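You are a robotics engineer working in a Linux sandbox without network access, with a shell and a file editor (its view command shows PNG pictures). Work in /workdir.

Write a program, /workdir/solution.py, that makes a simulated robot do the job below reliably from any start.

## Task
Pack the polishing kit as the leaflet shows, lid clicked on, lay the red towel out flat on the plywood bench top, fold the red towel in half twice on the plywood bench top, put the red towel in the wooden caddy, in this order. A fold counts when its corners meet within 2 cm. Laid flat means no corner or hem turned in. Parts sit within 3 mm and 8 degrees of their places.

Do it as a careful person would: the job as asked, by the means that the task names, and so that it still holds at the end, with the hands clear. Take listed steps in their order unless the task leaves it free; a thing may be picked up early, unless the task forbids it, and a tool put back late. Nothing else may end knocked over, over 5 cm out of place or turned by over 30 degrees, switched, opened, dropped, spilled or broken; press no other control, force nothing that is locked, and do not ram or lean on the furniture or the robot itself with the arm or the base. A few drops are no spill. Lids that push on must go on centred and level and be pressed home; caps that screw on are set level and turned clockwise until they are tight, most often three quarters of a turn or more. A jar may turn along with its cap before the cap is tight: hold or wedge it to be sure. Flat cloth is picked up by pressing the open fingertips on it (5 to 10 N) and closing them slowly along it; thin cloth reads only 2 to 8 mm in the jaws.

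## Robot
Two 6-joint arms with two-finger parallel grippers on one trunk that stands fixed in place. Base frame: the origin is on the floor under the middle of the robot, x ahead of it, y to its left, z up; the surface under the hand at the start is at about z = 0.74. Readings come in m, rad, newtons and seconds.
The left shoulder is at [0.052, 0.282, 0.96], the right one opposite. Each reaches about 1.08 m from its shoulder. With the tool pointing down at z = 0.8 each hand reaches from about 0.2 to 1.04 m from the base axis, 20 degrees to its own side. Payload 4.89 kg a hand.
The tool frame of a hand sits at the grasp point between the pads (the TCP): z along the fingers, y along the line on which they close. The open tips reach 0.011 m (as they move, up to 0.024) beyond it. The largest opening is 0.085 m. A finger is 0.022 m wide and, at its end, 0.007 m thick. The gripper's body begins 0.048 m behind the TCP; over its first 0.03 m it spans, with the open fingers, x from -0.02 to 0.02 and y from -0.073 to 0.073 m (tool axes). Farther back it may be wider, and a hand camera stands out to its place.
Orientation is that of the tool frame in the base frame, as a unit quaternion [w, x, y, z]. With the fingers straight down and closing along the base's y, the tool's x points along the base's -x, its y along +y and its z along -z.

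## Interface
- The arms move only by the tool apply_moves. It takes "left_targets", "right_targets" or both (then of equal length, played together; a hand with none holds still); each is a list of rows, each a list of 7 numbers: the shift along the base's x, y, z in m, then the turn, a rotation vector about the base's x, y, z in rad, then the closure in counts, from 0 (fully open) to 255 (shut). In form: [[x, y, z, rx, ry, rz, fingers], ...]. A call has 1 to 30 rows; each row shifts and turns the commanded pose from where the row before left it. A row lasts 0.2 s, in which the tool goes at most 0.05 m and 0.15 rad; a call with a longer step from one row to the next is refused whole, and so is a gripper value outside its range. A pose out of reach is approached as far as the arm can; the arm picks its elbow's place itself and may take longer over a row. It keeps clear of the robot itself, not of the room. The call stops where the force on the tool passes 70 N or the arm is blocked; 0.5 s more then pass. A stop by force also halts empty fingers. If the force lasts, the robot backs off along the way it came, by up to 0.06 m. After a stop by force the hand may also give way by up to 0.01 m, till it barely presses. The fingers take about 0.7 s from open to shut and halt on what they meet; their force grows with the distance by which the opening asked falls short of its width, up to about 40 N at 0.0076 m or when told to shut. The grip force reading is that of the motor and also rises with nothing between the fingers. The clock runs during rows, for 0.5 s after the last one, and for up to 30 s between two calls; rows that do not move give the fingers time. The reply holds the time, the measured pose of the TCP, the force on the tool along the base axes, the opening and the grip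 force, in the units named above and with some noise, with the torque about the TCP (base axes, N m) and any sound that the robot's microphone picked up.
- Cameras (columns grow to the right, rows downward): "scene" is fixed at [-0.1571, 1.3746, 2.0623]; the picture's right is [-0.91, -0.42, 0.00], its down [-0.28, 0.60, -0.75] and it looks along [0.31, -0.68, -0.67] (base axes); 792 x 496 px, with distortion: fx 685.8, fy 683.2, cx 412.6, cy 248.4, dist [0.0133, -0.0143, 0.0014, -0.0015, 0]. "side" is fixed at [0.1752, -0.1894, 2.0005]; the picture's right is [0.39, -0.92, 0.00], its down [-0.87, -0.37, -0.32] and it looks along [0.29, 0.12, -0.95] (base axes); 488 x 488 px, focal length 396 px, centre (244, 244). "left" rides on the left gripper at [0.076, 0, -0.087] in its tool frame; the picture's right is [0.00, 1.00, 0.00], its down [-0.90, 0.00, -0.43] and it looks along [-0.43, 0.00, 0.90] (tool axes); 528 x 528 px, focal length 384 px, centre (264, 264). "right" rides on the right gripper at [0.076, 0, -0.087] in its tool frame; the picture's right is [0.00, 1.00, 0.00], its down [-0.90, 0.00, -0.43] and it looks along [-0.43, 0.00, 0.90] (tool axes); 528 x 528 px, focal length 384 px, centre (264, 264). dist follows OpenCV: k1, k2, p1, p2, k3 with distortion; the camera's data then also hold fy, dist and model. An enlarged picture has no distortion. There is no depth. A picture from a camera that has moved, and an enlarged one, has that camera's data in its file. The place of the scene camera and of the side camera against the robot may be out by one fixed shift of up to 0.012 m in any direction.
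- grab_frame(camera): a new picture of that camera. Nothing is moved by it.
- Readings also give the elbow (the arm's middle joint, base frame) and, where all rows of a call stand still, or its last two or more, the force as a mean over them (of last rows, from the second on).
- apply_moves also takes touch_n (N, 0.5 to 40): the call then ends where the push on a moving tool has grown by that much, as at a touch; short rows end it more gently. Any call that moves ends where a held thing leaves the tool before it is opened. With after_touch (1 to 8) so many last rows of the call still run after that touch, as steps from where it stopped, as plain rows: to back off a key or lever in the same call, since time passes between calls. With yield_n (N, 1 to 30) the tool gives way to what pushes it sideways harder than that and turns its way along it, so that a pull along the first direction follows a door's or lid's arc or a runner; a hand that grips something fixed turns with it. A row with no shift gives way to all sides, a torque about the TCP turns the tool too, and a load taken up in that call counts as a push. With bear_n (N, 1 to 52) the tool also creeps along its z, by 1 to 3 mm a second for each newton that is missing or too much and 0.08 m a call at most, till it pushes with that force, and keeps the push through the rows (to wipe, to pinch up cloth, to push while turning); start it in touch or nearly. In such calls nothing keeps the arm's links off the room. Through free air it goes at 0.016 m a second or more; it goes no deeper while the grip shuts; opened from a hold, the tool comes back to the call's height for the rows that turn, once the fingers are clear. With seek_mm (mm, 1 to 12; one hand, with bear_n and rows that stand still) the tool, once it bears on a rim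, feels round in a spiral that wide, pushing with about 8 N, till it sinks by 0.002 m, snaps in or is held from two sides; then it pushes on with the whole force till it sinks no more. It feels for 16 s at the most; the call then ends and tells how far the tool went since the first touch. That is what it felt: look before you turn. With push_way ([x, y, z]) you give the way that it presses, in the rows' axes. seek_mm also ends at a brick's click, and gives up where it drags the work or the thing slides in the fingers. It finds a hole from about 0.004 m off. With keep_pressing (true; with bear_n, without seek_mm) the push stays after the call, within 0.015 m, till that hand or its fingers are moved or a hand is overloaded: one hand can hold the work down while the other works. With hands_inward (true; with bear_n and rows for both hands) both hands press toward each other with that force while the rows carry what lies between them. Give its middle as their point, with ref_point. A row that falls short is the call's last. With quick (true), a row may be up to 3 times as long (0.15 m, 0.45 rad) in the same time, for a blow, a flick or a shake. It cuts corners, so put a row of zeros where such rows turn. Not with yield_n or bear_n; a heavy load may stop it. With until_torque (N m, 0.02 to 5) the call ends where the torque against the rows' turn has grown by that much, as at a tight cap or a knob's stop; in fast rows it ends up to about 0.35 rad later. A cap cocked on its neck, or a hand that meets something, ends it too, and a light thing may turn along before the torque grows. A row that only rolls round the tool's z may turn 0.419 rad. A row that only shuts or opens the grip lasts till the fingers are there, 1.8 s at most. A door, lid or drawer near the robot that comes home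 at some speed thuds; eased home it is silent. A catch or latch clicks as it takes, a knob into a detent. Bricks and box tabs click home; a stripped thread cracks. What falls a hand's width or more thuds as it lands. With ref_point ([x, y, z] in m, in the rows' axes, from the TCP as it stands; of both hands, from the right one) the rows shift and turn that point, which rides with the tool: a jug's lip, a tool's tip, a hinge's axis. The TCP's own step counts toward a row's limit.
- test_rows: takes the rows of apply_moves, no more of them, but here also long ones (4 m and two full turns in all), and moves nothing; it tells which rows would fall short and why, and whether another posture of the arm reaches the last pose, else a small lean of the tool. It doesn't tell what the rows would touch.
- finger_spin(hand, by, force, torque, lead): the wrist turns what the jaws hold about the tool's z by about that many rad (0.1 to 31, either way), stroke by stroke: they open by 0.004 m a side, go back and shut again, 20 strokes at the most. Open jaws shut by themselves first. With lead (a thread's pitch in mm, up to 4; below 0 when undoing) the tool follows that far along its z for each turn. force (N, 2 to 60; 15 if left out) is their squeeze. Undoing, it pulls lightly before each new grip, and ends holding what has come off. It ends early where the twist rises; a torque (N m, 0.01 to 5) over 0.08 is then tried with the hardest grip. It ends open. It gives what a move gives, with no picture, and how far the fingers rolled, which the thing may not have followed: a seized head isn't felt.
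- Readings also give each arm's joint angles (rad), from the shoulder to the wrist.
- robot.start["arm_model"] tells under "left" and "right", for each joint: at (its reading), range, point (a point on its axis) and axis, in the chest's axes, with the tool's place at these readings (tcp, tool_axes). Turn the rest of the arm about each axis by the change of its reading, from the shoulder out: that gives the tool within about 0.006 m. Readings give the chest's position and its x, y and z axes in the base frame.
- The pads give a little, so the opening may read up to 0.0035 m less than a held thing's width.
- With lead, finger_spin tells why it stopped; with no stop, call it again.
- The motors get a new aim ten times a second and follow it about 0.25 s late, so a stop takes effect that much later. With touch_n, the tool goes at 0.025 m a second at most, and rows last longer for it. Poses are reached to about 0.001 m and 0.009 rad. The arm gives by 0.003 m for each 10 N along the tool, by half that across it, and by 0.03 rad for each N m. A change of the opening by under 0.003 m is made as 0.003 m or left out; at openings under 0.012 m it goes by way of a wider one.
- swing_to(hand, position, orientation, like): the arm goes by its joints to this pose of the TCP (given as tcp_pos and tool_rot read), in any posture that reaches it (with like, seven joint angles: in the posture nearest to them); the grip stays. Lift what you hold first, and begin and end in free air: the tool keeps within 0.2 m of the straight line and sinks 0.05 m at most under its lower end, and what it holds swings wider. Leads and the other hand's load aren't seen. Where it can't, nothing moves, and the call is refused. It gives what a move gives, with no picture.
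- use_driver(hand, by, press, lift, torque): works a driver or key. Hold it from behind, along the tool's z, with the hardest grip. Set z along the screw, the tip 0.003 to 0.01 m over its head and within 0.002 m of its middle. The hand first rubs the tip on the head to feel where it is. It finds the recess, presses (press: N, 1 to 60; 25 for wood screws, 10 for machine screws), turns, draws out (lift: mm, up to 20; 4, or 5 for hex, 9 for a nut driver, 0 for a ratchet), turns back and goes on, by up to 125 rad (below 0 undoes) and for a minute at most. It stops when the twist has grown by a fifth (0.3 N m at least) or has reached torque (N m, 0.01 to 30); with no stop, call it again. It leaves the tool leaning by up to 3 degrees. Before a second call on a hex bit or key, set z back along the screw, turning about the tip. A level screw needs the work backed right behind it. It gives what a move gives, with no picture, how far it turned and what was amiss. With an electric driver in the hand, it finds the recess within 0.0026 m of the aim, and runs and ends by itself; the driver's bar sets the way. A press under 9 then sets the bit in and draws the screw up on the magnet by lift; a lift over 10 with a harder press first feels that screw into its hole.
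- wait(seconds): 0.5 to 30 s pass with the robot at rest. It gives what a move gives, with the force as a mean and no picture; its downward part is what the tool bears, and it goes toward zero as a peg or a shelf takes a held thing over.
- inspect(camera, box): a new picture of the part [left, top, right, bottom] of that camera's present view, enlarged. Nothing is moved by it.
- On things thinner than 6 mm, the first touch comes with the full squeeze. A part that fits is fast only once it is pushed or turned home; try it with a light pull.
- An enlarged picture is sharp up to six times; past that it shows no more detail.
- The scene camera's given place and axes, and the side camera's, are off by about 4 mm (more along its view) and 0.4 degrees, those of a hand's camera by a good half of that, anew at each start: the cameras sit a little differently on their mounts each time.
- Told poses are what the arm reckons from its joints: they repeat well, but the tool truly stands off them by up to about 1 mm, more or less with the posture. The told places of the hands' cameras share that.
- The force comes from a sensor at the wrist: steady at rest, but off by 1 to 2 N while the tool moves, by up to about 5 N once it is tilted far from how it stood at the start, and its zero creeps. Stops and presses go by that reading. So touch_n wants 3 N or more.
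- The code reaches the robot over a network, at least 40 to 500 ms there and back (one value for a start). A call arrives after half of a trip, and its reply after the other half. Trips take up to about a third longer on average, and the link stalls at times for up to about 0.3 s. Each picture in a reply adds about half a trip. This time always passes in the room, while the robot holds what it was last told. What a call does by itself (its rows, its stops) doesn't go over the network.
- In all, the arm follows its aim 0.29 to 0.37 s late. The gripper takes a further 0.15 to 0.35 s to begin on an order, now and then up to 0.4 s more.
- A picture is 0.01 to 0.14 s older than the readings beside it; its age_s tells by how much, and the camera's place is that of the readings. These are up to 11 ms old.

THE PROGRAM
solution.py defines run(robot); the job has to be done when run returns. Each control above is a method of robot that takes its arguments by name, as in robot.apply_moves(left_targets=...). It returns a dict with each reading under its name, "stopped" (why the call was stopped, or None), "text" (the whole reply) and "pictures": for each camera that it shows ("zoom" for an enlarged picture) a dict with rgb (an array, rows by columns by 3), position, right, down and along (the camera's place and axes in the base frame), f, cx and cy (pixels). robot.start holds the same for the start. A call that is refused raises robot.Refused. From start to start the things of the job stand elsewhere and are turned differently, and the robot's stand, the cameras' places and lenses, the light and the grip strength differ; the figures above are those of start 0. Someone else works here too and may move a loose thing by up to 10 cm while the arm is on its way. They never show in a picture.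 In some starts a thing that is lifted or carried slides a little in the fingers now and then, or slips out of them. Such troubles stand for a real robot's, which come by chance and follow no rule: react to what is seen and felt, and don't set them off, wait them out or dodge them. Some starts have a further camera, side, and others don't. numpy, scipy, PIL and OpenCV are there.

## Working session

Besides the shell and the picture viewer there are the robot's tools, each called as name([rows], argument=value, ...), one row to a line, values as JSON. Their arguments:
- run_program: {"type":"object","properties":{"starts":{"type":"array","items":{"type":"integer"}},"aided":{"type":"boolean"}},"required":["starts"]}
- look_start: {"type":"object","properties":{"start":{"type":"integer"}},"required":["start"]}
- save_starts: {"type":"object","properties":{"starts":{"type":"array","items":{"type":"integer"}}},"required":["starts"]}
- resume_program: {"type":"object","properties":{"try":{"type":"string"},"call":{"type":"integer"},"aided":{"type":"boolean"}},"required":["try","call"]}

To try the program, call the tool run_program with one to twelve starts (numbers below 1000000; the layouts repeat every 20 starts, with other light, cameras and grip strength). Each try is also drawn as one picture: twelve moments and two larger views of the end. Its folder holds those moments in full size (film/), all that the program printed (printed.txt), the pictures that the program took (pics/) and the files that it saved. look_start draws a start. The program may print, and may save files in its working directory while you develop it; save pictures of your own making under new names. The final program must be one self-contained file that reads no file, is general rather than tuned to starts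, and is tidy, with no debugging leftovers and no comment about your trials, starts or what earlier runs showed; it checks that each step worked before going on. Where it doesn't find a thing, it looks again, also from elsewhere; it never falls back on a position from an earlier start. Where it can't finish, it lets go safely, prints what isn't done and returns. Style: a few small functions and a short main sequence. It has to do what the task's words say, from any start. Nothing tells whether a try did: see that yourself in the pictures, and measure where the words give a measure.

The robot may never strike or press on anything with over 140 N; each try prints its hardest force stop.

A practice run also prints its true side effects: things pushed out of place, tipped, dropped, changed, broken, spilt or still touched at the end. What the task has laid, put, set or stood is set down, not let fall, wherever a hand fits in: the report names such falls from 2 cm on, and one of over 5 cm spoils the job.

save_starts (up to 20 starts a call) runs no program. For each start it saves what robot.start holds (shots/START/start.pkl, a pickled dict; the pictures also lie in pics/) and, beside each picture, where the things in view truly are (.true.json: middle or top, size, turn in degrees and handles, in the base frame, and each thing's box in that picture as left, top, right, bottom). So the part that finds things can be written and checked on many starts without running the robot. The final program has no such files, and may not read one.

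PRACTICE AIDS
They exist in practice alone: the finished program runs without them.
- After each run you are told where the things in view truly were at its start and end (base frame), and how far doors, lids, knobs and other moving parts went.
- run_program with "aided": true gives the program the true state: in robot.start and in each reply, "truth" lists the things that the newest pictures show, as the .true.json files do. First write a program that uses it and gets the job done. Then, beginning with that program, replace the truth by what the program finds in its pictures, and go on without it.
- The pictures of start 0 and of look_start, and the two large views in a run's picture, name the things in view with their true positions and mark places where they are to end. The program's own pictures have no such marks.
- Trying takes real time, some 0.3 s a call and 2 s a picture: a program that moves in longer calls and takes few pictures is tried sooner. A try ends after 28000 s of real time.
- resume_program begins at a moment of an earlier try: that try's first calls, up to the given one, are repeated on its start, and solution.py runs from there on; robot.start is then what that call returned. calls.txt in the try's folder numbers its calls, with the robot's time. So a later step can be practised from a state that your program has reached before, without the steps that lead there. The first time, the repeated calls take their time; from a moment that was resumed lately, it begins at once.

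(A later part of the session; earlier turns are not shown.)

```bash
cd /workdir; cat src/e_fold.py src/f_main.py devlib.py exp.py dev.sh
```

```text
# ---------------------------------------------------------------- folding

OVERHANG = 0.022
TILTS = (1.0, 0.9, 0.8, 0.7, 0.6, 0.5)
LAYER = 0.0012                              # what one layer of cloth reads in the jaws


def corners_of(outline):
    """The corners of a four-sided outline that lies about square to the bench: [near, far][right, left]."""
    middle, *halves = box_of(outline)
    ahead, aside = sorted(halves, key=lambda half: -abs(unit(half)[0]))
    axes = np.array([ahead * np.sign(ahead[0]), aside * np.sign(aside[1])])
    local = (outline - middle) @ np.linalg.inv(axes)
    sides = [[np.polyfit(*local[(sign * local[:, axis] > 0.6) & (abs(local[:, 1 - axis]) < 0.8)][:, [1 - axis, axis]].T, 1)
              for sign in (-1, 1)] for axis in (0, 1)]
    return middle + np.array([[np.linalg.solve([[1, -end[0]], [-side[0], 1]], [end[1], side[1]])
                               for side in sides[1]] for end in sides[0]]) @ axes


def find_front(view, outline, guess):
    """The x of the bench's near edge on both sides of the towel."""
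    cell, corner = 0.0005, np.array([guess - 0.03, outline[:, 1].min() - 0.05])
    size = (120, int((np.ptp(outline[:, 1]) + 0.1) / cell))
    warmth = view.chart(view.tint[..., 1] + view.tint[..., 2], corner, size, cell)
    profile = np.median(np.c_[warmth[:, :80], warmth[:, -80:]], axis=1)
    return corner[0] + cell * ndimage.gaussian_filter1d(np.exp(profile), 2, order=1).argmax()


def tilted(point, yaw, lean, tilt, width=0.0):
    """The pose with the fingertips about this point and the hand then tipped to point forward."""
    turn = Rotation.from_rotvec([0, -tilt, 0]) * Rotation.from_euler("ZY", (yaw, lean))
    return posed(point, (0, 0, tip_reach(width)), turn.as_euler("ZYX"))


def see_folded(job, folds):
    """The corners of the towel, which must lie as the neat rectangle that so many folds give."""
    size = TOWEL / np.array([(1, 1), (1, 2), (2, 2)][folds])
    outline, view = see_towel(job, RIGHT, job.room.home() - 0.02 * AHEAD, size[0] + 0.06)
    tw('FOLDS %d' % folds, outline)
    sides = 2 * np.linalg.norm(box_of(outline)[1:], axis=1)
    if np.abs(sides - size).max() > 0.025 or area_of(outline) < 0.88 * sides.prod():
        raise Trouble("the towel does not lie neatly")
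    job.room.front = find_front(view, outline, job.room.front); note('front', np.array([job.room.front - job.true_front]))
    return corners_of(outline)


def shove(job, spot, goal, turn):
    """Slide and turn the towel under the open fingertips of the right hand."""
    drag(job, {RIGHT: [posed(at(xy, 0.004), (0, 0, tip_reach(OPEN)), (yaw, 0, 0))
                       for xy, yaw in [(spot, -turn / 2), (goal, turn / 2)]]}, OPEN, 8)


def slide_out(job, corners, length):
    """Slide the towel until its near side stands out over the bench's edge; give its corners.

    That side droops, so its place is reckoned from the far one.
    """
    hem = job.room.front - OVERHANG
    for _ in range(3):
        near, far = corners
        side = unit(far[1] - far[0])
        spot = near.mean(axis=0) - 0.065 * across(side)
        spot[0] = far[:, 0].mean() - (length - 0.065) * side[1]
        shove(job, spot, (hem + 0.063, job.room.home()[1]), np.arcsin(side[0]))
        outline, _ = see_towel(job, RIGHT, (hem + length / 2, job.room.home()[1]), length + 0.03)
        corners = corners_of(outline)
        tw('slid', outline); note('overhang', job.room.front + length - corners[1, :, 0], 'true', (job.true_front - np.sort(true_corners()[:, 0])).clip(-0.1))
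        if np.abs(corners[1, :, 0] - length - hem).max() < 0.004:
            return corners
    raise Trouble("the towel does not slide to the bench's edge")


def scoop(room, y, angles, tilt):
    """Poses and openings that bring one finger under the hem that stands out at this y, and then shut on it."""
    low = max(0.016 - OPEN * np.sin(tilt), -0.04)
    stations = [(0, 0.07, OPEN, 0), (0.033, 0.03, OPEN, tilt), (0.033, low, OPEN, tilt), (0.005, low, OPEN, tilt),
                (0.011, -0.013, 0.06, tilt), (0.005, 0.004, 0.03, tilt), (0.004, 0.004, 0.012, tilt), (0.004, 0.004, 0, tilt)]
    return [tilted(at((room.front - back + width / 2 * np.cos(tip), y), height + width / 2 * np.sin(tip)), *angles, tip, width)
            for back, height, width, tip in stations]


def take_hem(job, paths, layers):
    """Scoop up the hem and grip it by its faces."""
    arms = job.arms
    arms.travel({hand: poses[0] for hand, poses in paths.items()}, 0.1, width=OPEN)
    arms.lead({hand: poses[1:4] for hand, poses in paths.items()}, step=0.015, rest=1)
    for stage, width in enumerate((0.06, 0.03, 0.012, 0), 4):
        for _ in range(3):
            if arms.move({hand: [poses[stage]] for hand, poses in paths.items()}, step=0.006, width=width):
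                break
    rel('shut', job)
    if not all(0.5 * layers * LAYER < arms.width(hand) < layers * LAYER + 0.0025 for hand in paths):
        arms.jaws(list(paths), 0.03, rows=2)
        arms.move({hand: poses[1::-1] for hand, poses in paths.items()}, step=0.012)
        raise Trouble("the hem does not lie flat between the fingers")


def arc(start, goal, angles, tilt, back):
    """Poses that carry the hem, which is held at the start, over to the goal; the hand tips from `tilt` to `back`."""
    held = TOWEL - np.linalg.norm(goal - start)
    way, top = goal - (held + 0.001) * AHEAD - start, TOWEL / 2 - held - 0.024
    return [tilted(at(start + share * way, 0.014 + height * top), *angles, tip) for share, height, tip in
            [(0.02, 0.1, tilt), (0.4, 0.92, 0.2), (0.5, 1, 0), (0.6, 0.92, 0), (0.82, 0.42, back), (0.96, 0.1, back), (1, 0, back)]]


def plan_fold(job, corners):
    """For each hand, the poses that take up its near corner and those that lay it on the far one."""
    room, (near, far) = job.room, corners
    apart = near[1, 1] - near[0, 1] - 0.04
    starts = {hand: np.array([room.front - 0.004, near[:, 1].mean() + SIDE[hand] * apart / 2]) for hand in HANDS}
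    goals = {hand: far.mean(axis=0) + SIDE[hand] * apart / 2 * unit(far[1] - far[0]) for hand in HANDS}
    wide = apart > 0.2
    for back, tilt, leans in product((-0.3, 0), TILTS, [(0, 0), (0.3, 0)] if wide else [(-0.3, -0.3), (-0.1, -0.5)]):
        angles = {hand: (-SIDE[hand] * np.pi / 2, lean) for hand, lean in zip(HANDS, leans)}
        taking = {hand: scoop(room, starts[hand][1], angles[hand], tilt) for hand in HANDS}
        laying = {hand: arc(starts[hand], goals[hand], angles[hand], tilt, back) for hand in HANDS}
        if (min(room.clearance(hand, pose, 0.02) for hand in HANDS for pose in laying[hand]) > 0
                and job.arms.reaches({hand: taking[hand] + laying[hand] for hand in HANDS})):
            note('fold', back, tilt, leans)
            return taking, laying
    raise Trouble("the towel lies out of reach")


def fold(job, folds):
    """Carry the near side of the towel, which has so many folds as yet, over onto the far one."""
    taking, laying = plan_fold(job, slide_out(job, see_folded(job, folds), TOWEL))
    job.arms.park(RIGHT); mark(job)
    take_hem(job, taking, 2 ** folds)
    job.arms.lead(laying, step=0.012, rest=1)
    rel('down', job)
    sweep_off(job, HANDS, AHEAD)
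    job.arms.move({hand: [shifted(job.arms.pose(hand), [0, 0.06 * SIDE[hand], 0.05])] for hand in HANDS})
    job.arms.park(*HANDS)


def turn_towel(job, folds, angle):
    """Turn the folded towel on the bench."""
    shove(job, see_folded(job, folds).mean(axis=(0, 1)), job.room.home(), angle)


def sweep_off(job, hands, way):
    """Let go of a hem, moving on so that it falls forward."""
    arms = job.arms
    arms.jaws(hands, 0.014, rows=2)
    arms.move({hand: [shifted(arms.pose(hand), np.r_[0.013 * way, 0.013])] for hand in hands}, step=0.006, width=0.04)
    arms.move({hand: [shifted(arms.pose(hand), np.r_[0.01 * way, 0.04])] for hand in hands}, step=0.01)


# ---------------------------------------------------------------- stowing

SLING = 0.143                               # how far the folded towel hangs below the fingertips
OFF_CENTRE = 0.016                          # it is held this much nearer to its four corners


def plan_laying(job):
    """The right hand's yaw and lean for taking the folded towel, its poses for laying it, and their direction."""
    room, options = job.room, []
    tray = from_caddy(room.caddy, TRAY)
    for quarter, lean, sense in product(range(-4, 5), LEANS, (-1, 1)):
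        yaw = room.caddy[2] + quarter * np.pi / 2
        way = sense * across(heading(yaw))
        if abs(yaw) < 2.2 and way @ across(heading(room.caddy[2])) < 0.5:
            middle = tray - sense * OFF_CENTRE * heading(yaw)
            poses = [posed(at(middle + ahead * way, TRAY_FLOOR + height), (0, 0, tip_reach(0.0)), (yaw, lean, 0))
                     for ahead, height in [(-0.109, SLING + 0.04), (-0.094, SLING + 0.003), (-0.069, SLING - 0.008),
                                           (-0.044, SLING - 0.03), (0.016, 0.055), (0.056, 0.014)]]
            worth = (min(0.015, *(room.clearance(RIGHT, pose, 0.03) for pose in poses))
                     - 0.03 * abs(lean) - 0.002 * abs(yaw - sense * np.pi / 2))
            options.append((worth, (sense * np.pi / 2, lean), poses, way))
    for worth, angles, poses, way in sorted(options, key=lambda option: -option[0])[:8]:
        if job.arms.reaches({RIGHT: [shifted(poses[0], 0.07 * UP), *poses]}):
            note('stow', float(worth), way, poses[-1][3:])
            return angles, poses, way
    raise Trouble("the caddy's tray is out of reach")


def stow(job):
    """Take the folded towel by its open side, which lies near, and lay it in the caddy's tray."""
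    arms, room = job.arms, job.room
    near, _ = slide_out(job, see_folded(job, 2), TOWEL / 2 - 0.002); mark(job)
    survey(job)
    angles, laying, way = plan_laying(job)
    spot = np.array([room.front - 0.004, near[:, 1].mean() - OFF_CENTRE])
    tilt = next((tilt for tilt in TILTS if arms.reaches({RIGHT: scoop(room, spot[1], angles, tilt)})), TILTS[-1])
    take_hem(job, {RIGHT: scoop(room, spot[1], angles, tilt)}, 4)
    arms.lead({RIGHT: [tilted(at(spot + ahead * AHEAD, height), *angles, tip) for ahead, height, tip in
                       [(0.005, 0.025, tilt), (0.08, 0.12, 0.2), (0.12, SLING + 0.03, 0), (0.12, SLING + 0.11, 0)]]}, step=0.015)
    rel('hang %.1f' % tilt, job)
    arms.lead({RIGHT: [shifted(laying[0], 0.07 * UP), laying[0]]}, step=0.02, rest=4); snap(job)
    arms.lead({RIGHT: laying[1:]}, step=0.012)
    sweep_off(job, [RIGHT], way)


def check_tray(job):
    """Make sure that the towel lies folded within the tray."""
    outline = outline_in(look_down(job, RIGHT, from_caddy(job.room.caddy, TRAY), 0.26), 0.008)
    tw('TRAY', outline); note(to_caddy(job.room.caddy, true_corners()[:, :2].mean(axis=0)))
    if outline is None or np.abs(to_caddy(job.room.caddy, outline) - TRAY).max() > 0.12:
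        raise Trouble("the towel does not lie within the tray")
    if abs(area_of(outline) / TOWEL ** 2 - 0.26) > 0.03:
        raise Trouble("the towel has not stayed folded")


# ---------------------------------------------------------------- the job

def persist(job, step, *details):
    """Do a step on the towel; after a mishap, let go and begin it again."""
    for tries_left in (2, 1, 0):
        try:
            return step(job, *details)
        except Trouble as trouble:
            if not tries_left:
                raise
            print("Trying again:", trouble)
            clear_hands(job)


def clear_hands(job):
    """Set down what the hands hold of the towel, and take them out of the way."""
    arms = job.arms
    holding = [hand for hand in HANDS if 0.0006 < arms.width(hand) < 0.012 and arms.asked[hand] == 0]
    if holding:
        arms.move({hand: [np.r_[max(arms.pose(hand)[0], job.room.front + 0.05), arms.pose(hand)[1], BENCH + 0.07,
                                arms.pose(hand)[3:]]] for hand in holding}, step=0.012, touch_n=8)
        arms.jaws(holding, 0.04, rows=4)
    arms.park(*HANDS)


def main(robot):
    job = Job(robot); begin(job)
    steps = [("pack the kit", lambda: pack_kit(job)),
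             ("lay the towel flat", lambda: persist(job, spread)),
             ("fold the towel", lambda: (persist(job, fold, 0), persist(job, turn_towel, 1, np.pi / 2))),
             ("fold it again", lambda: (persist(job, fold, 1), persist(job, turn_towel, 2, np.pi))),
             ("put it in the caddy", lambda: (persist(job, stow), check_tray(job)))]
    for done, (_, step) in enumerate(steps):
        try:
            step()
        except (Trouble, robot.Refused) as trouble:
            print(f"Stopped: {trouble}. Not done: " + "; ".join(name for name, _ in steps[done:]))
            break
    clear_hands(job)
import pickle
np.set_printoptions(precision=4, suppress=True, linewidth=150, legacy='1.25')
def thing(truth,name,key='centre'):
    truth=truth['things'] if isinstance(truth,dict) else truth
    return next((t for t in truth if t['name']==name and key in t),None)
def fmt(a):
    if isinstance(a,Part): return a.name
    if isinstance(a,np.ndarray): return str((a*1000).round(1) if np.abs(a).max()<0.2 else a.round(2))
    if isinstance(a,float): return f'{a:.3f}'
    return str(a)
class Spy:
    n=0
    def __init__(s,r): s.r=r; s.start=r.start; s.Refused=r.Refused
    def __getattr__(s,k):
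        def f(**a):
            Spy.n+=1; o=getattr(s.r,k)(**a); Spy.last=o
            snd=[l for l in o['text'].split('\n') if any(w in l.lower() for w in ('sound','hear','click','thud'))]
            if snd or (o.get('stopped') and 'touch_n' not in a): note('!',k,o['stopped'],[x[:120] for x in snd])
            return o
        return f
def note(*a): print(f'#{Spy.n}',*map(fmt,a))
TRUE={'wax tin':'wax tin','tin lid':'tin lid','brush':'round waxing brush','phial':'phial of polish','wax stick':'carnauba stick'}
def inhand(job,view,grip):
    pose=job.arms.pose(RIGHT); foot,axis=grip.place(pose); back=attitude(pose[3:]).inv()
    sc,f=fit_part(view,grip.part,foot,axis,reach=30)
    t=thing(Spy.last['truth'],TRUE[grip.part.name]) if 'truth' in Spy.last else None
    if np.linalg.norm(f-foot)>0.003 or (t and np.linalg.norm(np.array(t["centre"])-foot-axis*grip.part.height/2)>0.002): note("inhand",grip.part,float(sc),back.apply(f-foot),*( ('true',back.apply(np.array(t['centre'])-foot-axis*grip.part.height/2),np.diff(t['foot_top_z'])) if t else ()))
def snap(job,size=0.45):
    c=job.robot.start['pictures'].get('scene')
    if c is None: c=getattr(job,'scene',None) or job.robot.grab_frame(camera='scene')['pictures']['scene']; job.scene=c
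    p=(job.arms.pose(RIGHT)[:3]*0.7+job.arms.pose(LEFT)[:3]*0.3) if job.arms.pose(RIGHT)[1]>-0.15 else job.arms.pose(RIGHT)[:3]
    p[2]=0.83; d=p-c['position']; z=d@c['along']; u=c['cx']+c['f']*(d@c['right'])/z; v=c['cy']+c['f']*(d@c['down'])/z; h=size/z*c['f']/2
    job.robot.inspect(camera='scene',box=[int(max(u-h,0)),int(max(v-h,0)),int(min(u+h,792)),int(min(v+h,496))])
    t=thing(Spy.last['truth'],'red towel') if 'truth' in Spy.last else None
    if t: print('      hang',(1000*(np.array(t['own_corners'])-[*job.arms.pose(RIGHT)[:2],0.74])).round().astype(int).tolist())
def tw(tag,outline=None):
    t=thing(Spy.last['truth'],'red towel') if 'truth' in Spy.last else None
    extra=''
    if outline is not None:
        m,a,b=box_of(outline); extra='box %dx%d fill %.3f area %.3f'%(2000*np.linalg.norm(a),2000*np.linalg.norm(b),area_of(outline)/4/np.linalg.norm(a)/np.linalg.norm(b),area_of(outline)/TOWEL**2)
    if not t: return note(tag,extra)
    c=np.array(t['own_corners']); D=lambda i,j:int(1000*np.linalg.norm(c[i,:2]-c[j,:2])); I=lambda v:np.round(1000*v).astype(int).tolist()
    pairs=[(i,j) for i in range(4) for j in range(i) if D(i,j)<120]
    if len(pairs)>2: o=np.argsort(c[:,2]); extra+=' GAP %d %s'%(max(D(i,j) for i in range(4) for j in range(i)),I((c[o[1:]]-c[o[0]])[:,:2]))
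    elif pairs: extra+=' GAP %d %s'%(max(D(*p) for p in pairs),[I(np.diff(c[sorted(p,key=lambda i:c[i,2])],axis=0)[0,:2]) for p in pairs])
    else: extra+=' diag %d %d'%(D(0,2),D(1,3))
    note(tag,'open',t['lies_open'],'top',int(1000*(t['top_z']-0.74)),extra)
def prepare(robot):
    job=Job(Spy(robot)); job.packed=list(KIT) if robot.start['time']>1 else []
    job.arms.travel({LEFT: PARKED[LEFT], RIGHT: (0.48, -0.3, 1.2, 0, 0, 0)}, rest=1,width=OPEN)
    find_edges(job.look(), job.room); survey(job)
    return job
def quick(robot):
    job=Job(Spy(robot)); job.packed=list(KIT)
    tr=job.robot.grab_frame(camera='scene')['truth']; T=lambda n,k='centre':thing(tr,n,k)
    job.scene=Spy.last['pictures']['scene']
    room=job.room; b=T('plywood bench top','top'); room.front=b['top'][0]-0.35; room.wall=b['top'][1]-0.595; room.leaflet=room.front+0.46
    c=T('wooden caddy'); room.caddy=np.array([*c['centre'][:2],np.radians(c['yaw'])])
    for p in KIT:
        t=T(TRUE[p.name])
        if t: room.places[p]=(np.array([*t['centre'][:2],t['foot_top_z'][0]]),UP)
    return job

HOMEY=0
def true_corners():
    t=thing(Spy.last['truth'],'red towel') if 'truth' in Spy.last else None
    return np.array(t['own_corners']) if t else np.zeros((4,3))
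def mark(job):
    job.robot.grab_frame(camera='scene'); c=true_corners(); o=np.argsort(c[:,0]); job.ref=(c,sorted(o[:2],key=lambda i:c[i,1])+sorted(o[2:],key=lambda i:c[i,1]))
def rel(tag,job):
    h=RIGHT; job.robot.inspect(camera=h,box=[114,200,414,500]); p=job.arms.pose(h); p=p[:3]+attitude(p[3:]).apply([0,0,0.024]); c0,o=job.ref; c=true_corners(); d=(c-[*p[:2],0.74])[o]*1000
    I=lambda v:np.round(v).astype(int)
    print('   ',tag,'w',round(job.arms.width(LEFT)*1000,1),round(job.arms.width(RIGHT)*1000,1),'x',I(d[:,0]),'y',I(d[:,1]),'z',I(d[:,2]),'far moved',I(1000*(c-c0)[o[2:],:2]).tolist())
def begin(job):
    tr=job.robot.start.get('truth'); b=thing(tr,'plywood bench top','top') if tr else None
    job.true_front=b['top'][0]-0.35 if b else 0
def run(robot): main(Spy(robot))
#!/bin/bash
cd /workdir; cat src/[a-y]_*.py devlib.py ${1:-exp.py} > solution.py; python -m pyflakes solution.py 2>/dev/null; python -c "import ast;ast.parse(open('solution.py').read())"
```

```bash
cd /workdir; cat src/b_vision.py
```

```text
# ---------------------------------------------------------------- seeing

# log(red/green), log(green/blue) and log(green), each less that of the bench top: middle, spread
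COLOURS = {
    "wood": ((0.01, 0.0, -0.15), (0.04, 0.07, 0.40)),
    "pale": ((-0.06, -0.09, 0.10), (0.03, 0.05, 0.25)),
    "tray": ((0.21, 0.0, -0.40), (0.06, 0.09, 0.30)),
    "towel": ((0.60, -0.27, -0.65), (0.20, 0.07, 0.45)),
    "yellow": ((0.04, 0.55, 0.0), (0.08, 0.16, 0.30)),
    "grey": ((-0.15, -0.28, 0.15), (0.05, 0.07, 0.35)),
    "black": ((-0.13, -0.28, -1.15), (0.09, 0.12, 0.45)),
    "red": ((0.52, 0.13, -1.00), (0.12, 0.12, 0.30)),
    "brown": ((0.27, 0.16, -1.10), (0.08, 0.12, 0.25)),
    "green": ((-0.33, 0.04, -0.90), (0.14, 0.09, 0.30)),
}


class View:
    """A picture of a hand camera; `mount` is the camera's shift and turn from its told place."""

    def __init__(self, picture, mount=np.zeros(6)):
        self.picture = picture
        self.remount(mount)
        light = np.log(cv2.GaussianBlur(picture["rgb"].astype(np.float32), (0, 0), 0.7) + 4)
        tint = np.dstack([light[..., 0] - light[..., 1], light[..., 1] - light[..., 2], light[..., 1]])
        wood = (abs(tint[..., 0] - 0.13) < 0.13) & (abs(tint[..., 1] - 0.32) < 0.12) & (tint[..., 2] > 3.9)
        self.tint = tint - (np.median(tint[wood], axis=0) if wood.any() else np.float32([0.13, 0.31, 5.0]))
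        odds = {name: (1 + (((self.tint - middle) / spread) ** 2).sum(axis=2) / 8) ** -6
                for name, (middle, spread) in COLOURS.items()}
        total = sum(odds.values())
        self.shares = {name: (odd / total).astype(np.float32) for name, odd in odds.items()}
        lacquer = cv2.GaussianBlur(self.shares["red"], (0, 0), 8) > 0.15    # its gloss and its shade count too
        self.shares["red"] += lacquer * (self.shares["towel"] + self.shares["brown"])

    def remount(self, mount):
        axes = np.array([self.picture[name] for name in ("right", "down", "along")])
        self.place = self.picture["position"] + mount[:3] @ axes
        self.axes = Rotation.from_rotvec(mount[3:]).as_matrix() @ axes
        self.centre = np.array([self.picture["cx"], self.picture["cy"]]) - 0.5

    def pixel(self, points):
        seen = (points - self.place) @ self.axes.T
        return self.centre + self.picture["f"] * seen[..., :2] / np.maximum(seen[..., 2:], 0.01)

    def point(self, pixel, z):
        """Where the ray of a pixel meets the level z."""
        ray = np.r_[(pixel - self.centre) / self.picture["f"], 1] @ self.axes
        return self.place + ray * (z - self.place[2]) / ray[2]

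    def sample(self, image, points):
        where = self.pixel(points).astype(np.float32)
        return cv2.remap(image, where[..., 0], where[..., 1], cv2.INTER_LINEAR)

    def chart(self, image, corner, size, cell, height=0.0):
        """The image laid out on a level grid, rows along x and columns along y."""
        grid = np.moveaxis(np.indices(size), 0, -1) * cell + corner
        return self.sample(image, np.dstack([grid, np.full(size, BENCH + height)]))


def peak(scores, blur=1.0):
    """The highest score and its (row, column), to a fraction of a cell."""
    scores = np.pad(cv2.GaussianBlur(scores, (0, 0), blur), 1, mode="edge")
    row, column = np.array(np.unravel_index(scores[1:-1, 1:-1].argmax(), np.subtract(scores.shape, 2))) + 1
    lines = scores[row - 1:row + 2, column], scores[row, column - 1:column + 2]
    fine = [(c - a) / (2 * (2 * b - a - c) + 1e-9) for a, b, c in lines]
    return scores[row, column], np.array([row, column]) - 1 + fine


# ---------------------------------------------------------------- the kit

@dataclass(eq=False)
class Part:
    name: str
    profile: list           # (height, radius, colour of the band below), from the foot up
    key: str                # the colour that gives it away
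    sure: float             # the match from which on it counts as found
    grip: float             # height of the fingertips over its foot when it is held
    socket: float           # its socket's place along the caddy

    def __post_init__(self):
        self.radius, self.height = self.profile[0][1], self.profile[-1][0]


TIN = Part("wax tin", [(0, .026, None), (.02, .026, "green"), (.03, .026, None), (.03, .0245, None),
                       (.03, 0, "yellow")], "yellow", 0.55, 0.020, -0.0765)
LID = Part("tin lid", [(0, .028, None), (.01, .028, None), (.01, .0275, None), (.01, 0, "grey")],
           "grey", 0.55, 0.002, -0.0765)
BRUSH = Part("brush", [(0, .017, None), (.002, .016, None), (.017, .016, "red"), (.031, .0135, "red"),
                       (.042, .0155, "red"), (.066, .018, None), (.072, .016, "pale")], "red", 0.35, 0.026, -0.0135)
PHIAL = Part("phial", [(0, .014, None), (.0175, .014, "brown"), (.044, .014, None), (.0495, .014, "brown"),
                       (.058, .0095, "brown"), (.072, .0095, "black")], "black", 0.3, 0.026, 0.0415)
STICK = Part("wax stick", [(0, .011, None), (.05, .011, "yellow")], "yellow", 0.55, 0.026, 0.0895)
KIT = [TIN, LID, BRUSH, PHIAL, STICK]
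CHAMFER = 0.00125


def stencils(view, part, foot, axis, sunk):
    """For each colour of the part, weights that favour it where it would show and not round about."""
    side = unit(np.cross(axis, [0.3, 0.5, 0.01]))
    turns = np.linspace(0, 2 * np.pi, 32)
    circle = np.outer(np.cos(turns), side) + np.outer(np.sin(turns), np.cross(axis, side))
    rings = np.array([view.pixel(foot + max(height, sunk) * axis + radius * circle)
                      for height, radius, _ in part.profile])
    rim = int(np.clip(0.25 * np.ptp(rings[0], axis=0).max(), 2, 12))
    corner = np.floor(rings.min(axis=(0, 1))) - rim
    size = np.minimum(rings.max(axis=(0, 1)) - corner + rim + 1, 600).astype(int)
    drawing = np.zeros(size[::-1], np.uint8)
    colours = [colour or (None if axis[2] > 0.5 else "pale") for _, _, colour in part.profile]
    for band in range(1, len(rings))[::1 if (view.place - foot) @ axis > 0 else -1]:
        hull = cv2.convexHull(np.int32(16 * (rings[band - 1:band + 1] - corner).reshape(-1, 2)))
        cv2.fillConvexPoly(drawing, hull, 1 + colours.index(colours[band]), shift=4)
    shown = {colour: drawing == 1 + colours.index(colour) for colour in colours[1:] if colour}
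    area = max(np.sum(list(shown.values())), 0.4 * np.count_nonzero(drawing), 1)
    return corner, size, {colour: np.float32((2 * mask - (ndimage.distance_transform_edt(~mask) <= rim)) / area)
                          for colour, mask in shown.items()}


def fit_part(view, part, foot, axis=UP, reach=12, rounds=3, sunk=0.0):
    """Shift the part on its level until it matches the picture best: (score up to 1, foot)."""
    for _ in range(rounds):
        corner, size, weights = stencils(view, part, foot, axis, sunk)
        crop = np.c_[np.eye(2), reach - corner]
        score, shift = peak(sum(
            cv2.matchTemplate(cv2.warpAffine(view.shares[colour], crop, tuple(size + 2 * reach)), weight, cv2.TM_CCORR)
            for colour, weight in weights.items()))
        middle = foot + axis * part.height / 2
        foot = foot + view.point(view.pixel(middle) + shift[::-1] - reach, middle[2]) - middle
    return score, foot


def fit_lying(view, part, middle):
    """The best match of the part on its side about this point of its support: (score, foot, axis)."""
    def lying(angle, middle, reach):
        axis = np.r_[heading(angle), 0]
        score, foot = fit_part(view, part, middle - axis * part.height / 2, axis, reach, rounds=1)
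        return score, angle, foot + axis * part.height / 2

    reach = int(0.025 * view.picture["f"] / np.linalg.norm(middle - view.place))
    score, angle, middle = max(lying(angle, middle + part.radius * UP, reach) for angle in np.arange(0, 6.2, 0.39))
    for step in (0.13, 0.04):
        score, angle, middle = max(lying(angle + turn * step, middle, 8) for turn in range(-2, 3))
    axis = np.r_[heading(angle), 0]
    return score, middle - axis * part.height / 2, axis


def spots(view, colour, height):
    """The middles of the patches of a colour, taken to lie at this height."""
    _, _, stats, middles = cv2.connectedComponentsWithStats(np.uint8(view.shares[colour] > 0.5))
    return [view.point(middle, BENCH + height) for middle, stat in zip(middles[1:], stats[1:])
            if 25 < stat[4] < 30000]


def find_caddy(view):
    """The caddy by its brown tray and walls and its dark sockets: (score, [x, y, yaw])."""
    cell, corner = 0.003, np.array([0.2, -0.9])
    brown = view.chart(view.shares["tray"], corner, (320, 380), cell, BLOCK_TOP)
    dark = view.chart(np.clip(-view.tint[..., 2], 0, 0.8), corner, (320, 380), cell, BLOCK_TOP)
    grid = (np.moveaxis(np.indices((141, 141)), 0, -1) - 70) * cell

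    def contrast(chart, inside, outside):
        return cv2.matchTemplate(chart, np.float32(inside / inside.sum() - outside / outside.sum()), cv2.TM_CCORR)

    def match(yaw):
        local = to_caddy(np.array([0, 0, yaw]), grid)
        beyond = (np.abs(local) - CADDY_HALF).max(axis=2)
        block = (local[..., 1] > BLOCK_EDGE) & (beyond < -0.008)
        rims = np.min([np.linalg.norm(local - [part.socket, SOCKET_ROW], axis=2) - part.radius - CHAMFER
                       for part in KIT], axis=0)
        score, where = peak(contrast(brown, (beyond < 0) & ~block, block | (abs(beyond - 0.014) < 0.008))
                            + contrast(dark, abs(rims + 0.004) < 0.004, abs(rims - 0.004) < 0.004))
        return score, (*(corner + (where + 70) * cell), yaw)

    yaw = max(map(match, np.arange(-np.pi, np.pi, 0.08)))[1][2]
    score, caddy = max(map(match, yaw + np.arange(-0.06, 0.061, 0.01)))
    return score, np.array(caddy)


def caddy_stays(view, caddy):
    """Whether the socket block still shows where it was, with brown wood on both sides."""
    along = np.linspace(-0.105, 0.105, 60)
    agreement = []
    for row, height, brown in [(0.06, TRAY_FLOOR, 1), (0.081, BLOCK_TOP, 0), (0.143, BLOCK_TOP, 0),
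                               (0.151, CADDY_TOP, 1)]:
        points = np.c_[from_caddy(caddy, np.c_[along, [row] * 60]), [BENCH + height] * 60]
        shown = (np.abs(view.pixel(points) - [264, 130]) < [255, 125]).all(axis=1)
        share = view.sample(view.shares["tray"] + view.shares["brown"], points[None])[0]
        agreement += list(np.abs(share - brown)[shown] < 0.5)
    return len(agreement) < 20 or np.mean(agreement) > 0.65


def fit_socket(view, part, guess, reach=0.012):
    """The rim of a part's socket near the guess: (share of the rim that shows, middle)."""
    cell, radius = 0.0002, part.radius + CHAMFER
    half, free = int(radius / cell) + 6, int(reach / cell)
    corner = guess - (half + free) * cell
    chart = view.chart(view.tint[..., 2].copy(), corner, (2 * (half + free) + 1,) * 2, cell, BLOCK_TOP)
    slope = np.dstack(np.gradient(cv2.GaussianBlur(chart, (0, 0), 1.2)))
    slope /= np.linalg.norm(slope, axis=2, keepdims=True) + 0.004
    grid = (np.moveaxis(np.indices((2 * half + 1,) * 2), 0, -1) - half) * cell
    span = np.linalg.norm(grid, axis=2, keepdims=True) + 1e-9
    ring = np.exp(-0.5 * ((span - radius) / 0.0003) ** 2)
    score, where = peak(cv2.matchTemplate(slope, np.float32(ring * grid / span / ring.sum()), cv2.TM_CCORR))
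    return score, corner + (where + half) * cell


def find_edges(view, room):
    """Note the bench's near and right edges and the leaflet's foot, as far as they show."""
    cell, corner, size = 0.004, np.array([0.2, -0.9]), (240, 280)
    seen = view.chart(np.ones(view.tint.shape[:2], np.float32), corner, size, cell) > 0.99
    grey = view.chart(view.shares["grey"] + view.shares["black"], corner, size, cell) > 0.5
    top = ndimage.binary_opening(seen & ~grey, iterations=3)
    pieces, _ = ndimage.label(top)
    top = ndimage.binary_fill_holes(pieces == np.bincount(pieces[top]).argmax())
    near, right = top.argmax(axis=0), top.argmax(axis=1)
    room.front = corner[0] + cell * (2 + np.percentile(near[top.any(axis=0)], 40))
    first = int((room.front - corner[0]) / cell)
    room.wall = corner[1] + cell * (2 + np.percentile(right[first + 5:first + 50], 60))
    paper = view.chart(view.shares["grey"], corner, size, cell)[first + 80:first + 135, 100:200] > 0.5
    rows = np.flatnonzero(paper.mean(axis=1) > 0.25)
    room.leaflet = corner[0] + cell * (first + 80 + (rows[0] if len(rows) else 35))


def calibrate(sightings):
    """The camera mounting that brings together the sightings (view, pixel, z) of one point."""
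    def errors(guess):
        misses = [guess[:6] / [0.0025, 0.0025, 0.003, 0.004, 0.004, 0.004]]
        for view, pixel, z in sightings:
            view.remount(guess[:6])
            point = view.point(pixel, z)
            misses.append((point[:2] - guess[6:]) / (0.003 * np.linalg.norm(point - view.place)))
        return np.concatenate(misses)

    view, pixel, z = sightings[-1]
    return least_squares(errors, np.r_[np.zeros(6), view.point(pixel, z)[:2]], x_scale=0.001).x[:6]
```

```bash
cd /workdir; cat src/c_kit.py
```

```text
# ---------------------------------------------------------------- finding the kit

class Job:
    """The robot and all that it has found out."""

    def __init__(self, robot):
        self.robot, self.arms, self.room = robot, Arms(robot), Room()
        self.mounts = {hand: np.zeros(6) for hand in HANDS}
        self.packed = []
        self.grip = None

    def look(self, hand=RIGHT):
        return View(self.robot.grab_frame(camera=hand)["pictures"][hand], self.mounts[hand])

    def look_from(self, pose):
        self.arms.travel({RIGHT: pose}, 0.125, rest=2, width=OPEN)
        return self.look()


def in_sight(view, points):
    """Whether the points lie within the picture and clear of the open fingers."""
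    column, row = view.pixel(points).T
    return (abs(column - 264) < 250) & (10 < row) & (row < np.where(abs(column - 264) < 100, 450, 310))


def find_part(view, room, part):
    """The part's foot and axis as this picture shows them, or None."""
    fits = []
    for spot in spots(view, part.key, 0.6 * part.height):
        if in_sight(view, spot) and room.front < spot[0] < room.leaflet + 0.03 and spot[1] > room.wall:
            on_tin = part is LID and TIN in room.places and np.linalg.norm((spot - room.places[TIN][0])[:2]) < 0.03
            ground = at(spot, SOCKET_FLOOR + 0.026 if on_tin else room.level(spot))
            score, foot = fit_part(view, part, ground, reach=25)
            fits.append((score + 0.05, foot, UP))
            if part is not LID and 0.1 < score < 0.8:
                fits.append(fit_lying(view, part, ground))
    if part is STICK and TIN in room.places:
        fits = [fit for fit in fits if np.linalg.norm(fit[1] + fit[2] * 0.025 - room.places[TIN][0] - 0.025 * UP) > 0.03]
    fits = [fit for fit in fits if fit[1][0] < room.leaflet - 0.012]
    score, *place = max(fits, key=lambda fit: fit[0], default=(0,))
    return place if score > part.sure else None


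def notice_parts(job, view):
    """Note where this picture shows the loose parts; give those that it shows."""
    seen = []
    for part in KIT[len(job.packed):]:
        if place := find_part(view, job.room, part):
            job.room.places[part] = place
            seen.append(part)
    return seen


def survey(job):
    """Look over the bench from several places until the caddy and all loose parts are found."""
    room, views = job.room, []
    room.caddy, room.places, room.towel = None, {}, []
    for ahead, y, z, yaw in [(0.15, -0.3, 1.2, 0), (0.1, 0, 1.17, 0), (0.22, -0.18, 1.15, 0.7),
                             (0.04, -0.35, 1.15, 0), (0.1, 0.08, 1.08, 0.6)]:
        views.append(job.look_from((room.front + ahead, y, z, yaw, -0.05, 0)))
        if room.caddy is None and (found := find_caddy(views[-1]))[0] > 0.6:
            room.caddy = found[1]
            room.places.update({part: (seat_of(room, part), UP) for part in job.packed})
        notice_parts(job, views[-1])
        cloth = views[-1].chart(views[-1].shares["towel"], (0, -1), (60, 90), 0.02)
        room.towel += list(0.02 * np.argwhere(cloth > 0.9) - (0, 1))
        if room.caddy is not None and len(room.places) == len(KIT):
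            return views
    missing = ["caddy"] if room.caddy is None else [part.name for part in KIT if part not in room.places]
    raise Trouble("cannot see the " + " and the ".join(missing))


def calibrate_camera(job):
    """Look at the tin with the hand turned several ways, to learn how the camera really sits."""
    views, (foot, _) = survey(job), job.room.places[TIN]
    for yaw in (-1.6, 1.6, 0):
        options = [(posed(foot, (0.02, 0, 0.14), (turn, lean, 0)), 0.03 * abs(lean) + 0.004 * abs(turn - yaw))
                   for turn, lean in product(YAWS, LEANS)]
        views.append(job.look_from(job.room.best_pose(RIGHT, options, OPEN)[0]))
    fits = [(view, *fit_part(view, TIN, foot)) for view in views]
    tops = [(view, place + TIN.height * UP) for view, score, place in fits if score > 0.7]
    if min(score for _, score, _ in fits[-3:]) < 0.7 or np.ptp([top for _, top in tops], axis=0).max() > 0.015:
        raise Trouble("the tin did not stay in one place")
    job.mounts[RIGHT] = calibrate([(view, view.pixel(top), top[2]) for view, top in tops])


# ---------------------------------------------------------------- handling the kit

YAWS = np.arange(-2.2, 2.21, 0.2)
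LEANS = np.arange(-0.6, 0.61, 0.1)


@dataclass
class Grip:
    """A part in the right hand: its foot and its axis in the tool frame."""
    part: Part
    foot: np.ndarray
    axis: np.ndarray

    @classmethod
    def at(cls, part, place, pose):
        back = attitude(pose[3:]).inv()
        return cls(part, back.apply(place[0] - pose[:3]), back.apply(place[1].copy()))

    def place(self, pose):
        turn = attitude(pose[3:])
        return pose[:3] + turn.apply(self.foot), turn.apply(self.axis)

    def upright(self, foot, yaw):
        """The pose that stands the part on this point."""
        return posed(foot, self.foot, (yaw, np.arctan2(self.axis[0], -self.axis[2]), 0))


def grasp_pose(part, place, angles):
    """The pose that has the fingertips on both sides of the part."""
    foot, axis = place
    corner = 0.011 * abs(np.sin(angles[1]))
    if axis[2] > 0.5:
        tips = foot + (part.grip + corner) * UP
    else:
        tips = foot + axis * (0.5 * part.height - 0.002) + (0.003 + corner - part.radius) * UP
    return posed(tips, (0, 0, tip_reach(2 * part.radius)), angles)


def seat_of(room, part):
    """Where the part's foot is to end."""
    return at(from_caddy(room.caddy, [part.socket, SOCKET_ROW]), SOCKET_FLOOR + 0.022 * (part is LID))


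def plan_seating(room, part):
    """Angles of the hand for taking the standing part and for seating it, with one lean for both."""
    plans = []
    for lean in LEANS:
        (take, first), (put, second) = [
            room.best_pose(RIGHT, [(grasp_pose(part, place, (yaw, lean, 0)), 0.002 * abs(yaw)) for yaw in YAWS],
                           2 * part.radius + spare, ignore)
            for place, spare, ignore in [(room.places[part], 0.016, [part]),
                                         ((seat_of(room, part), UP), 0.008, [part, TIN, "caddy"])]]
        plans.append((min(first, second) + 0.2 * (first + second) - 0.025 * abs(lean), take[3:], put[3:]))
    return max(plans, key=lambda plan: plan[0])[1:]


def sight_seat(job, part, angles):
    """Look at the part's socket, or at the tin for the lid, from close by."""
    seat = seat_of(job.room, part)
    view = job.look_from(shifted(grasp_pose(part, (seat, UP), angles), 0.09 * UP))
    if part is LID:
        score, middle = fit_part(view, TIN, at(seat, SOCKET_FLOOR), reach=20, sunk=BLOCK_TOP - SOCKET_FLOOR)
    else:
        score, middle = fit_socket(view, part, seat[:2])
    if score < 0.55:
        raise Trouble(f"the place for the {part.name} is not where it was")
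    job.room.caddy[:2] += middle[:2] - seat[:2]


def take(job, part, angles):
    """Come down on the part in stages, looking at it each time, and grip it."""
    arms, room, width = job.arms, job.room, 2 * part.radius + 0.016
    for over in (0.1, 0.06):
        before = room.places[part]
        pose = shifted(grasp_pose(part, before, angles), over * UP)
        if part not in notice_parts(job, job.look_from(pose)):
            raise Trouble(f"the {part.name} is not where it was")
        if np.abs(np.subtract(room.places[part], before) / [[0.012], [0.4]]).max() > 1:
            raise Trouble(f"the {part.name} has moved")
    pose = grasp_pose(part, room.places[part], angles)
    arms.go(RIGHT, shifted(pose, 0.06 * UP), width=width, rest=2)
    if not (arms.go(RIGHT, pose, step=0.01, touch_n=4) and arms.settle(RIGHT, pose)):
        raise Trouble(f"the way down to the {part.name} is blocked")
    score, foot = fit_part(job.look(), part, *room.places[part], reach=25)
    if score < 0.6 * part.sure or np.linalg.norm(foot - room.places[part][0]) > 0.005:
        raise Trouble(f"the {part.name} is not between the fingers")
    arms.jaws([RIGHT], 2 * part.radius - 0.003, rows=3)
    arms.jaws([RIGHT], 2 * part.radius - 0.016, rows=3)
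    if abs(arms.width(RIGHT) - 2 * part.radius + 0.002) > 0.006:
        raise Trouble(f"the {part.name} is not in the hand")
    job.grip = Grip.at(part, room.places.pop(part), pose)
    job.grip.foot[1] = 0


def lift_needed(room, grip, pose):
    """How far the pose must rise for hand and part to clear what is under and beside them."""
    (foot, axis), radius = grip.place(pose), grip.part.radius
    ends = np.array([foot, foot + axis * grip.part.height]) + radius * abs(axis[2]) * UP
    balls = np.r_[hand_balls(pose, 2 * radius), np.c_[ends, [radius] * 2]]
    lifts = [np.where(aside < balls[:, 3] + 0.012, balls[:, 3] + 0.008 - above, -1)
             for aside, above in room.obstacles(balls)]
    return max(np.max(lifts), BENCH + room.level(foot) + 0.004 - (balls[-2:, 2] - radius).min(),
               BENCH + 0.003 - (balls[:-2, 2] - balls[:-2, 3]).min())


def carry(job, goal):
    """Bring the held part over the goal, slowly and no higher than the things on the way need."""
    room, grip, start, routes = job.room, job.grip, job.arms.pose(RIGHT), []
    way = goal - start
    count = 3 + int(max(np.linalg.norm(way[:2]) / 0.015, np.abs(way[3:]).sum() / 0.12))
    share = np.linspace(0, 1, count)
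    for bulge, skew in [(0, 1), *product((-0.16, -0.1, -0.05, 0.05, 0.1, 0.16), (0.6, 1.6))]:
        poses = start + np.outer(share, way)
        poses[:, :2] += np.outer(bulge * np.sin(np.pi * share ** skew), across(heading(bearing(way))))
        heights = poses[:, 2] + [lift_needed(room, grip, pose) for pose in poses]
        heights[-1] = max(heights[-1], goal[2])
        steps = np.abs(np.subtract.outer(range(count), range(count)))
        poses[:, 2] = (heights - 0.012 * np.maximum(steps - 1, 0)).max(axis=1)
        feet = np.array([grip.place(pose)[0] for pose in poses])
        tight = min(min(room.clearance(RIGHT, pose, 2 * grip.part.radius) for pose in poses[1:-1:2]),
                    feet[1:, 0].min() - room.front - 0.03, 0)
        length = np.linalg.norm(np.diff(poses[:, :2], axis=0), axis=1).sum()
        routes.append((length * (np.mean(feet[:, 2]) - BENCH + 0.03) - tight, poses))
    if not job.arms.go(RIGHT, *min(routes, key=lambda route: route[0])[1], goal, step=0.024, rest=1):
        raise Trouble(f"the {grip.part.name} slipped out")


def lower(job, pose, force):
    """Come straight down until something bears; give how far over the pose that was."""
    job.arms.go(RIGHT, shifted(pose, -0.007 * UP), step=0.002, touch_n=force)
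    return job.arms.pose(RIGHT)[2] - pose[2]


def let_go(job):
    """Open the right hand a little and lift it clear."""
    arms, job.grip = job.arms, None
    arms.jaws([RIGHT], min(OPEN, arms.width(RIGHT) + 0.012), rows=3)
    for _ in range(2):
        if arms.raise_by([RIGHT], max(0, BENCH + 0.125 - arms.pose(RIGHT)[2]), step=0.02):
            break


def free_spot(room, near):
    """A clear place on the bench, in easy reach and not far from this point."""
    points = np.array([at(xy) for xy in product(np.arange(room.front + 0.12, min(room.leaflet - 0.15, 0.76), 0.02),
                                                np.arange(room.wall + 0.25, 0.05, 0.02))])
    gaps = [aside for aside, _ in room.obstacles(points, ["caddy"])]
    gaps.append((np.abs(to_caddy(room.caddy, points[:, :2])) - CADDY_HALF).max(axis=1))
    gaps += [np.linalg.norm(points[:, :2] - point, axis=1) + 0.03 for point in room.towel]
    return points[np.argmax(np.minimum(np.min(gaps, axis=0), 0.09) - 0.1 * np.linalg.norm(points - near, axis=1))]


def set_aside(job, standing=True):
    """Put the held part down at a clear place, on its foot or on its side as it is."""
    grip, pose = job.grip, job.arms.pose(RIGHT)
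    spot, middle = free_spot(job.room, pose[:3]), grip.foot + grip.axis * grip.part.height / 2
    if standing:
        options = [(grip.upright(spot, yaw), 0.002 * abs(yaw - pose[3])) for yaw in YAWS]
    else:
        options = [(posed(spot + grip.part.radius * UP, middle, (yaw, pose[4], 0)), 0.002 * abs(abs(yaw) - 1))
                   for yaw in YAWS]
    goal, _ = job.room.best_pose(RIGHT, options, 2 * grip.part.radius + 0.012)
    carry(job, shifted(goal, 0.008 * UP))
    note("aside", lower(job, goal, 5), goal)
    let_go(job)
    job.room.caddy = None


def stand_up(job, part):
    """Stand a fallen part on its foot, or else lay it where there is room to do that."""
    room, place, width = job.room, job.room.places[part], 2 * part.radius + 0.016
    yaws = [yaw for yaw in bearing(place[1]) + np.pi * np.arange(-1, 2) if abs(yaw) < 2.3]
    options = [(grasp_pose(part, place, (yaw, 1.07 if heading(yaw) @ place[1][:2] > 0 else -0.5, 0)), 0) for yaw in yaws]
    pose, worth = room.best_pose(RIGHT, options, width, [part])
    if worth < 0.004:
        options = [(grasp_pose(part, place, (yaw, lean, 0)), 0.02 * abs(lean)) for yaw, lean in product(yaws, LEANS)]
        pose, _ = room.best_pose(RIGHT, options, width, [part])
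    note("stand", part, place[0], place[1], worth, pose)
    take(job, part, pose[3:])
    set_aside(job, standing=worth >= 0.004)


def seat_part(job, yaw):
    """Carry the held part to its seat and set it in."""
    arms, grip, part = job.arms, job.grip, job.grip.part
    home = grip.upright(seat_of(job.room, part), yaw)
    above = shifted(home, (0.017 if part is LID else 0.023) * UP)
    carry(job, above)
    view, (foot, axis) = job.look(), grip.place(arms.pose(RIGHT))
    inhand(job, view, grip)
    if not caddy_stays(view, job.room.caddy):
        raise Trouble("the caddy has moved")
    if np.linalg.norm(fit_part(view, part, foot, axis, reach=40)[1] - foot) > 0.005:
        raise Trouble(f"the {part.name} has slid in the fingers")
    arms.settle(RIGHT, above)
    short = lower(job, home, 12)
    if abs(short) > 0.003: note("down", part, short)
    if short > 0.004:
        arms.jaws([RIGHT], arms.asked[RIGHT], rows=2, bear_n=12, seek_mm=4, push_way=[0, 0, -1])
        note("seek", part, arms.pose(RIGHT)[:3] - home[:3])
        if arms.pose(RIGHT)[2] - home[2] > 0.008:
            raise Trouble(f"the {part.name} does not go in")
        job.room.caddy[:2] += 0.5 * (arms.pose(RIGHT) - home)[:2]
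    let_go(job)


def press_home(job, part, angles):
    """Feel with the fingertips whether the part sits at its depth; the lid is pressed until it clicks."""
    arms, width = job.arms, 0.026 if part in (TIN, LID) else 0.0
    pose = posed(seat_of(job.room, part) + part.height * UP, (0, 0, tip_reach(width)), angles)
    pose[2] += 0.011 * abs(np.sin(angles[1]))
    arms.travel({RIGHT: shifted(pose, 0.025 * UP)}, 0.125, width=width, rest=2)
    proud = lower(job, pose, 5)
    if abs(proud) > 0.003: note("top", part, proud)
    for force in (35, 48):
        if part is LID and -0.005 < proud < 0.006 and (force == 35 or not arms.clicked):
            arms.jaws([RIGHT], width, rows=8, bear_n=force, push_way=[0, 0, -1])
    arms.raise_by([RIGHT], 0.006, step=0.003)
    let_go(job)
    return -0.005 < proud < 0.006 and (part is not LID or arms.clicked)


def pack(job, part):
    """One try at getting the part into its place, or at least to where it can be taken."""
    room, (foot, axis) = job.room, job.room.places[part]
    if axis[2] < 0.5:
        return stand_up(job, part)
    taking, putting = plan_seating(room, part)
    if room.level(foot) < BLOCK_TOP:
        sight_seat(job, part, putting)
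        job.arms.clicked = False
        take(job, part, taking)
        seat_part(job, putting[0])
        if not press_home(job, part, putting):
            raise Trouble(f"the {part.name} does not sit in its place")
    elif np.linalg.norm((foot - seat_of(room, part))[:2]) > 0.012 or not press_home(job, part, putting):
        take(job, part, taking)
        return set_aside(job)
    room.places[part] = (seat_of(room, part), UP)
    job.packed.append(part)


def put_away(job):
    """After a mishap, set down whatever is still held; all must then be looked for afresh."""
    try:
        if job.grip and job.arms.width(RIGHT) > 2 * job.grip.part.radius - 0.008:
            set_aside(job)
    except Trouble as trouble:
        print("Also:", trouble)
    let_go(job)
    job.room.caddy = None


def pack_kit(job):
    job.arms.move({LEFT: [PARKED[LEFT]], RIGHT: [(0.48, -0.3, 1.2, 0, 0, 0)]}, rest=1)
    find_edges(job.look(), job.room)
    for _ in range(20):
        try:
            if not job.mounts[RIGHT].any():
                calibrate_camera(job)
            if job.room.caddy is None:
                survey(job)
            pack(job, KIT[len(job.packed)])
        except Trouble as trouble:
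            print("Trying again:", trouble)
            put_away(job)
        if len(job.packed) == len(KIT):
            return
    raise Trouble(f"the {KIT[len(job.packed)].name} is not in its place")
```

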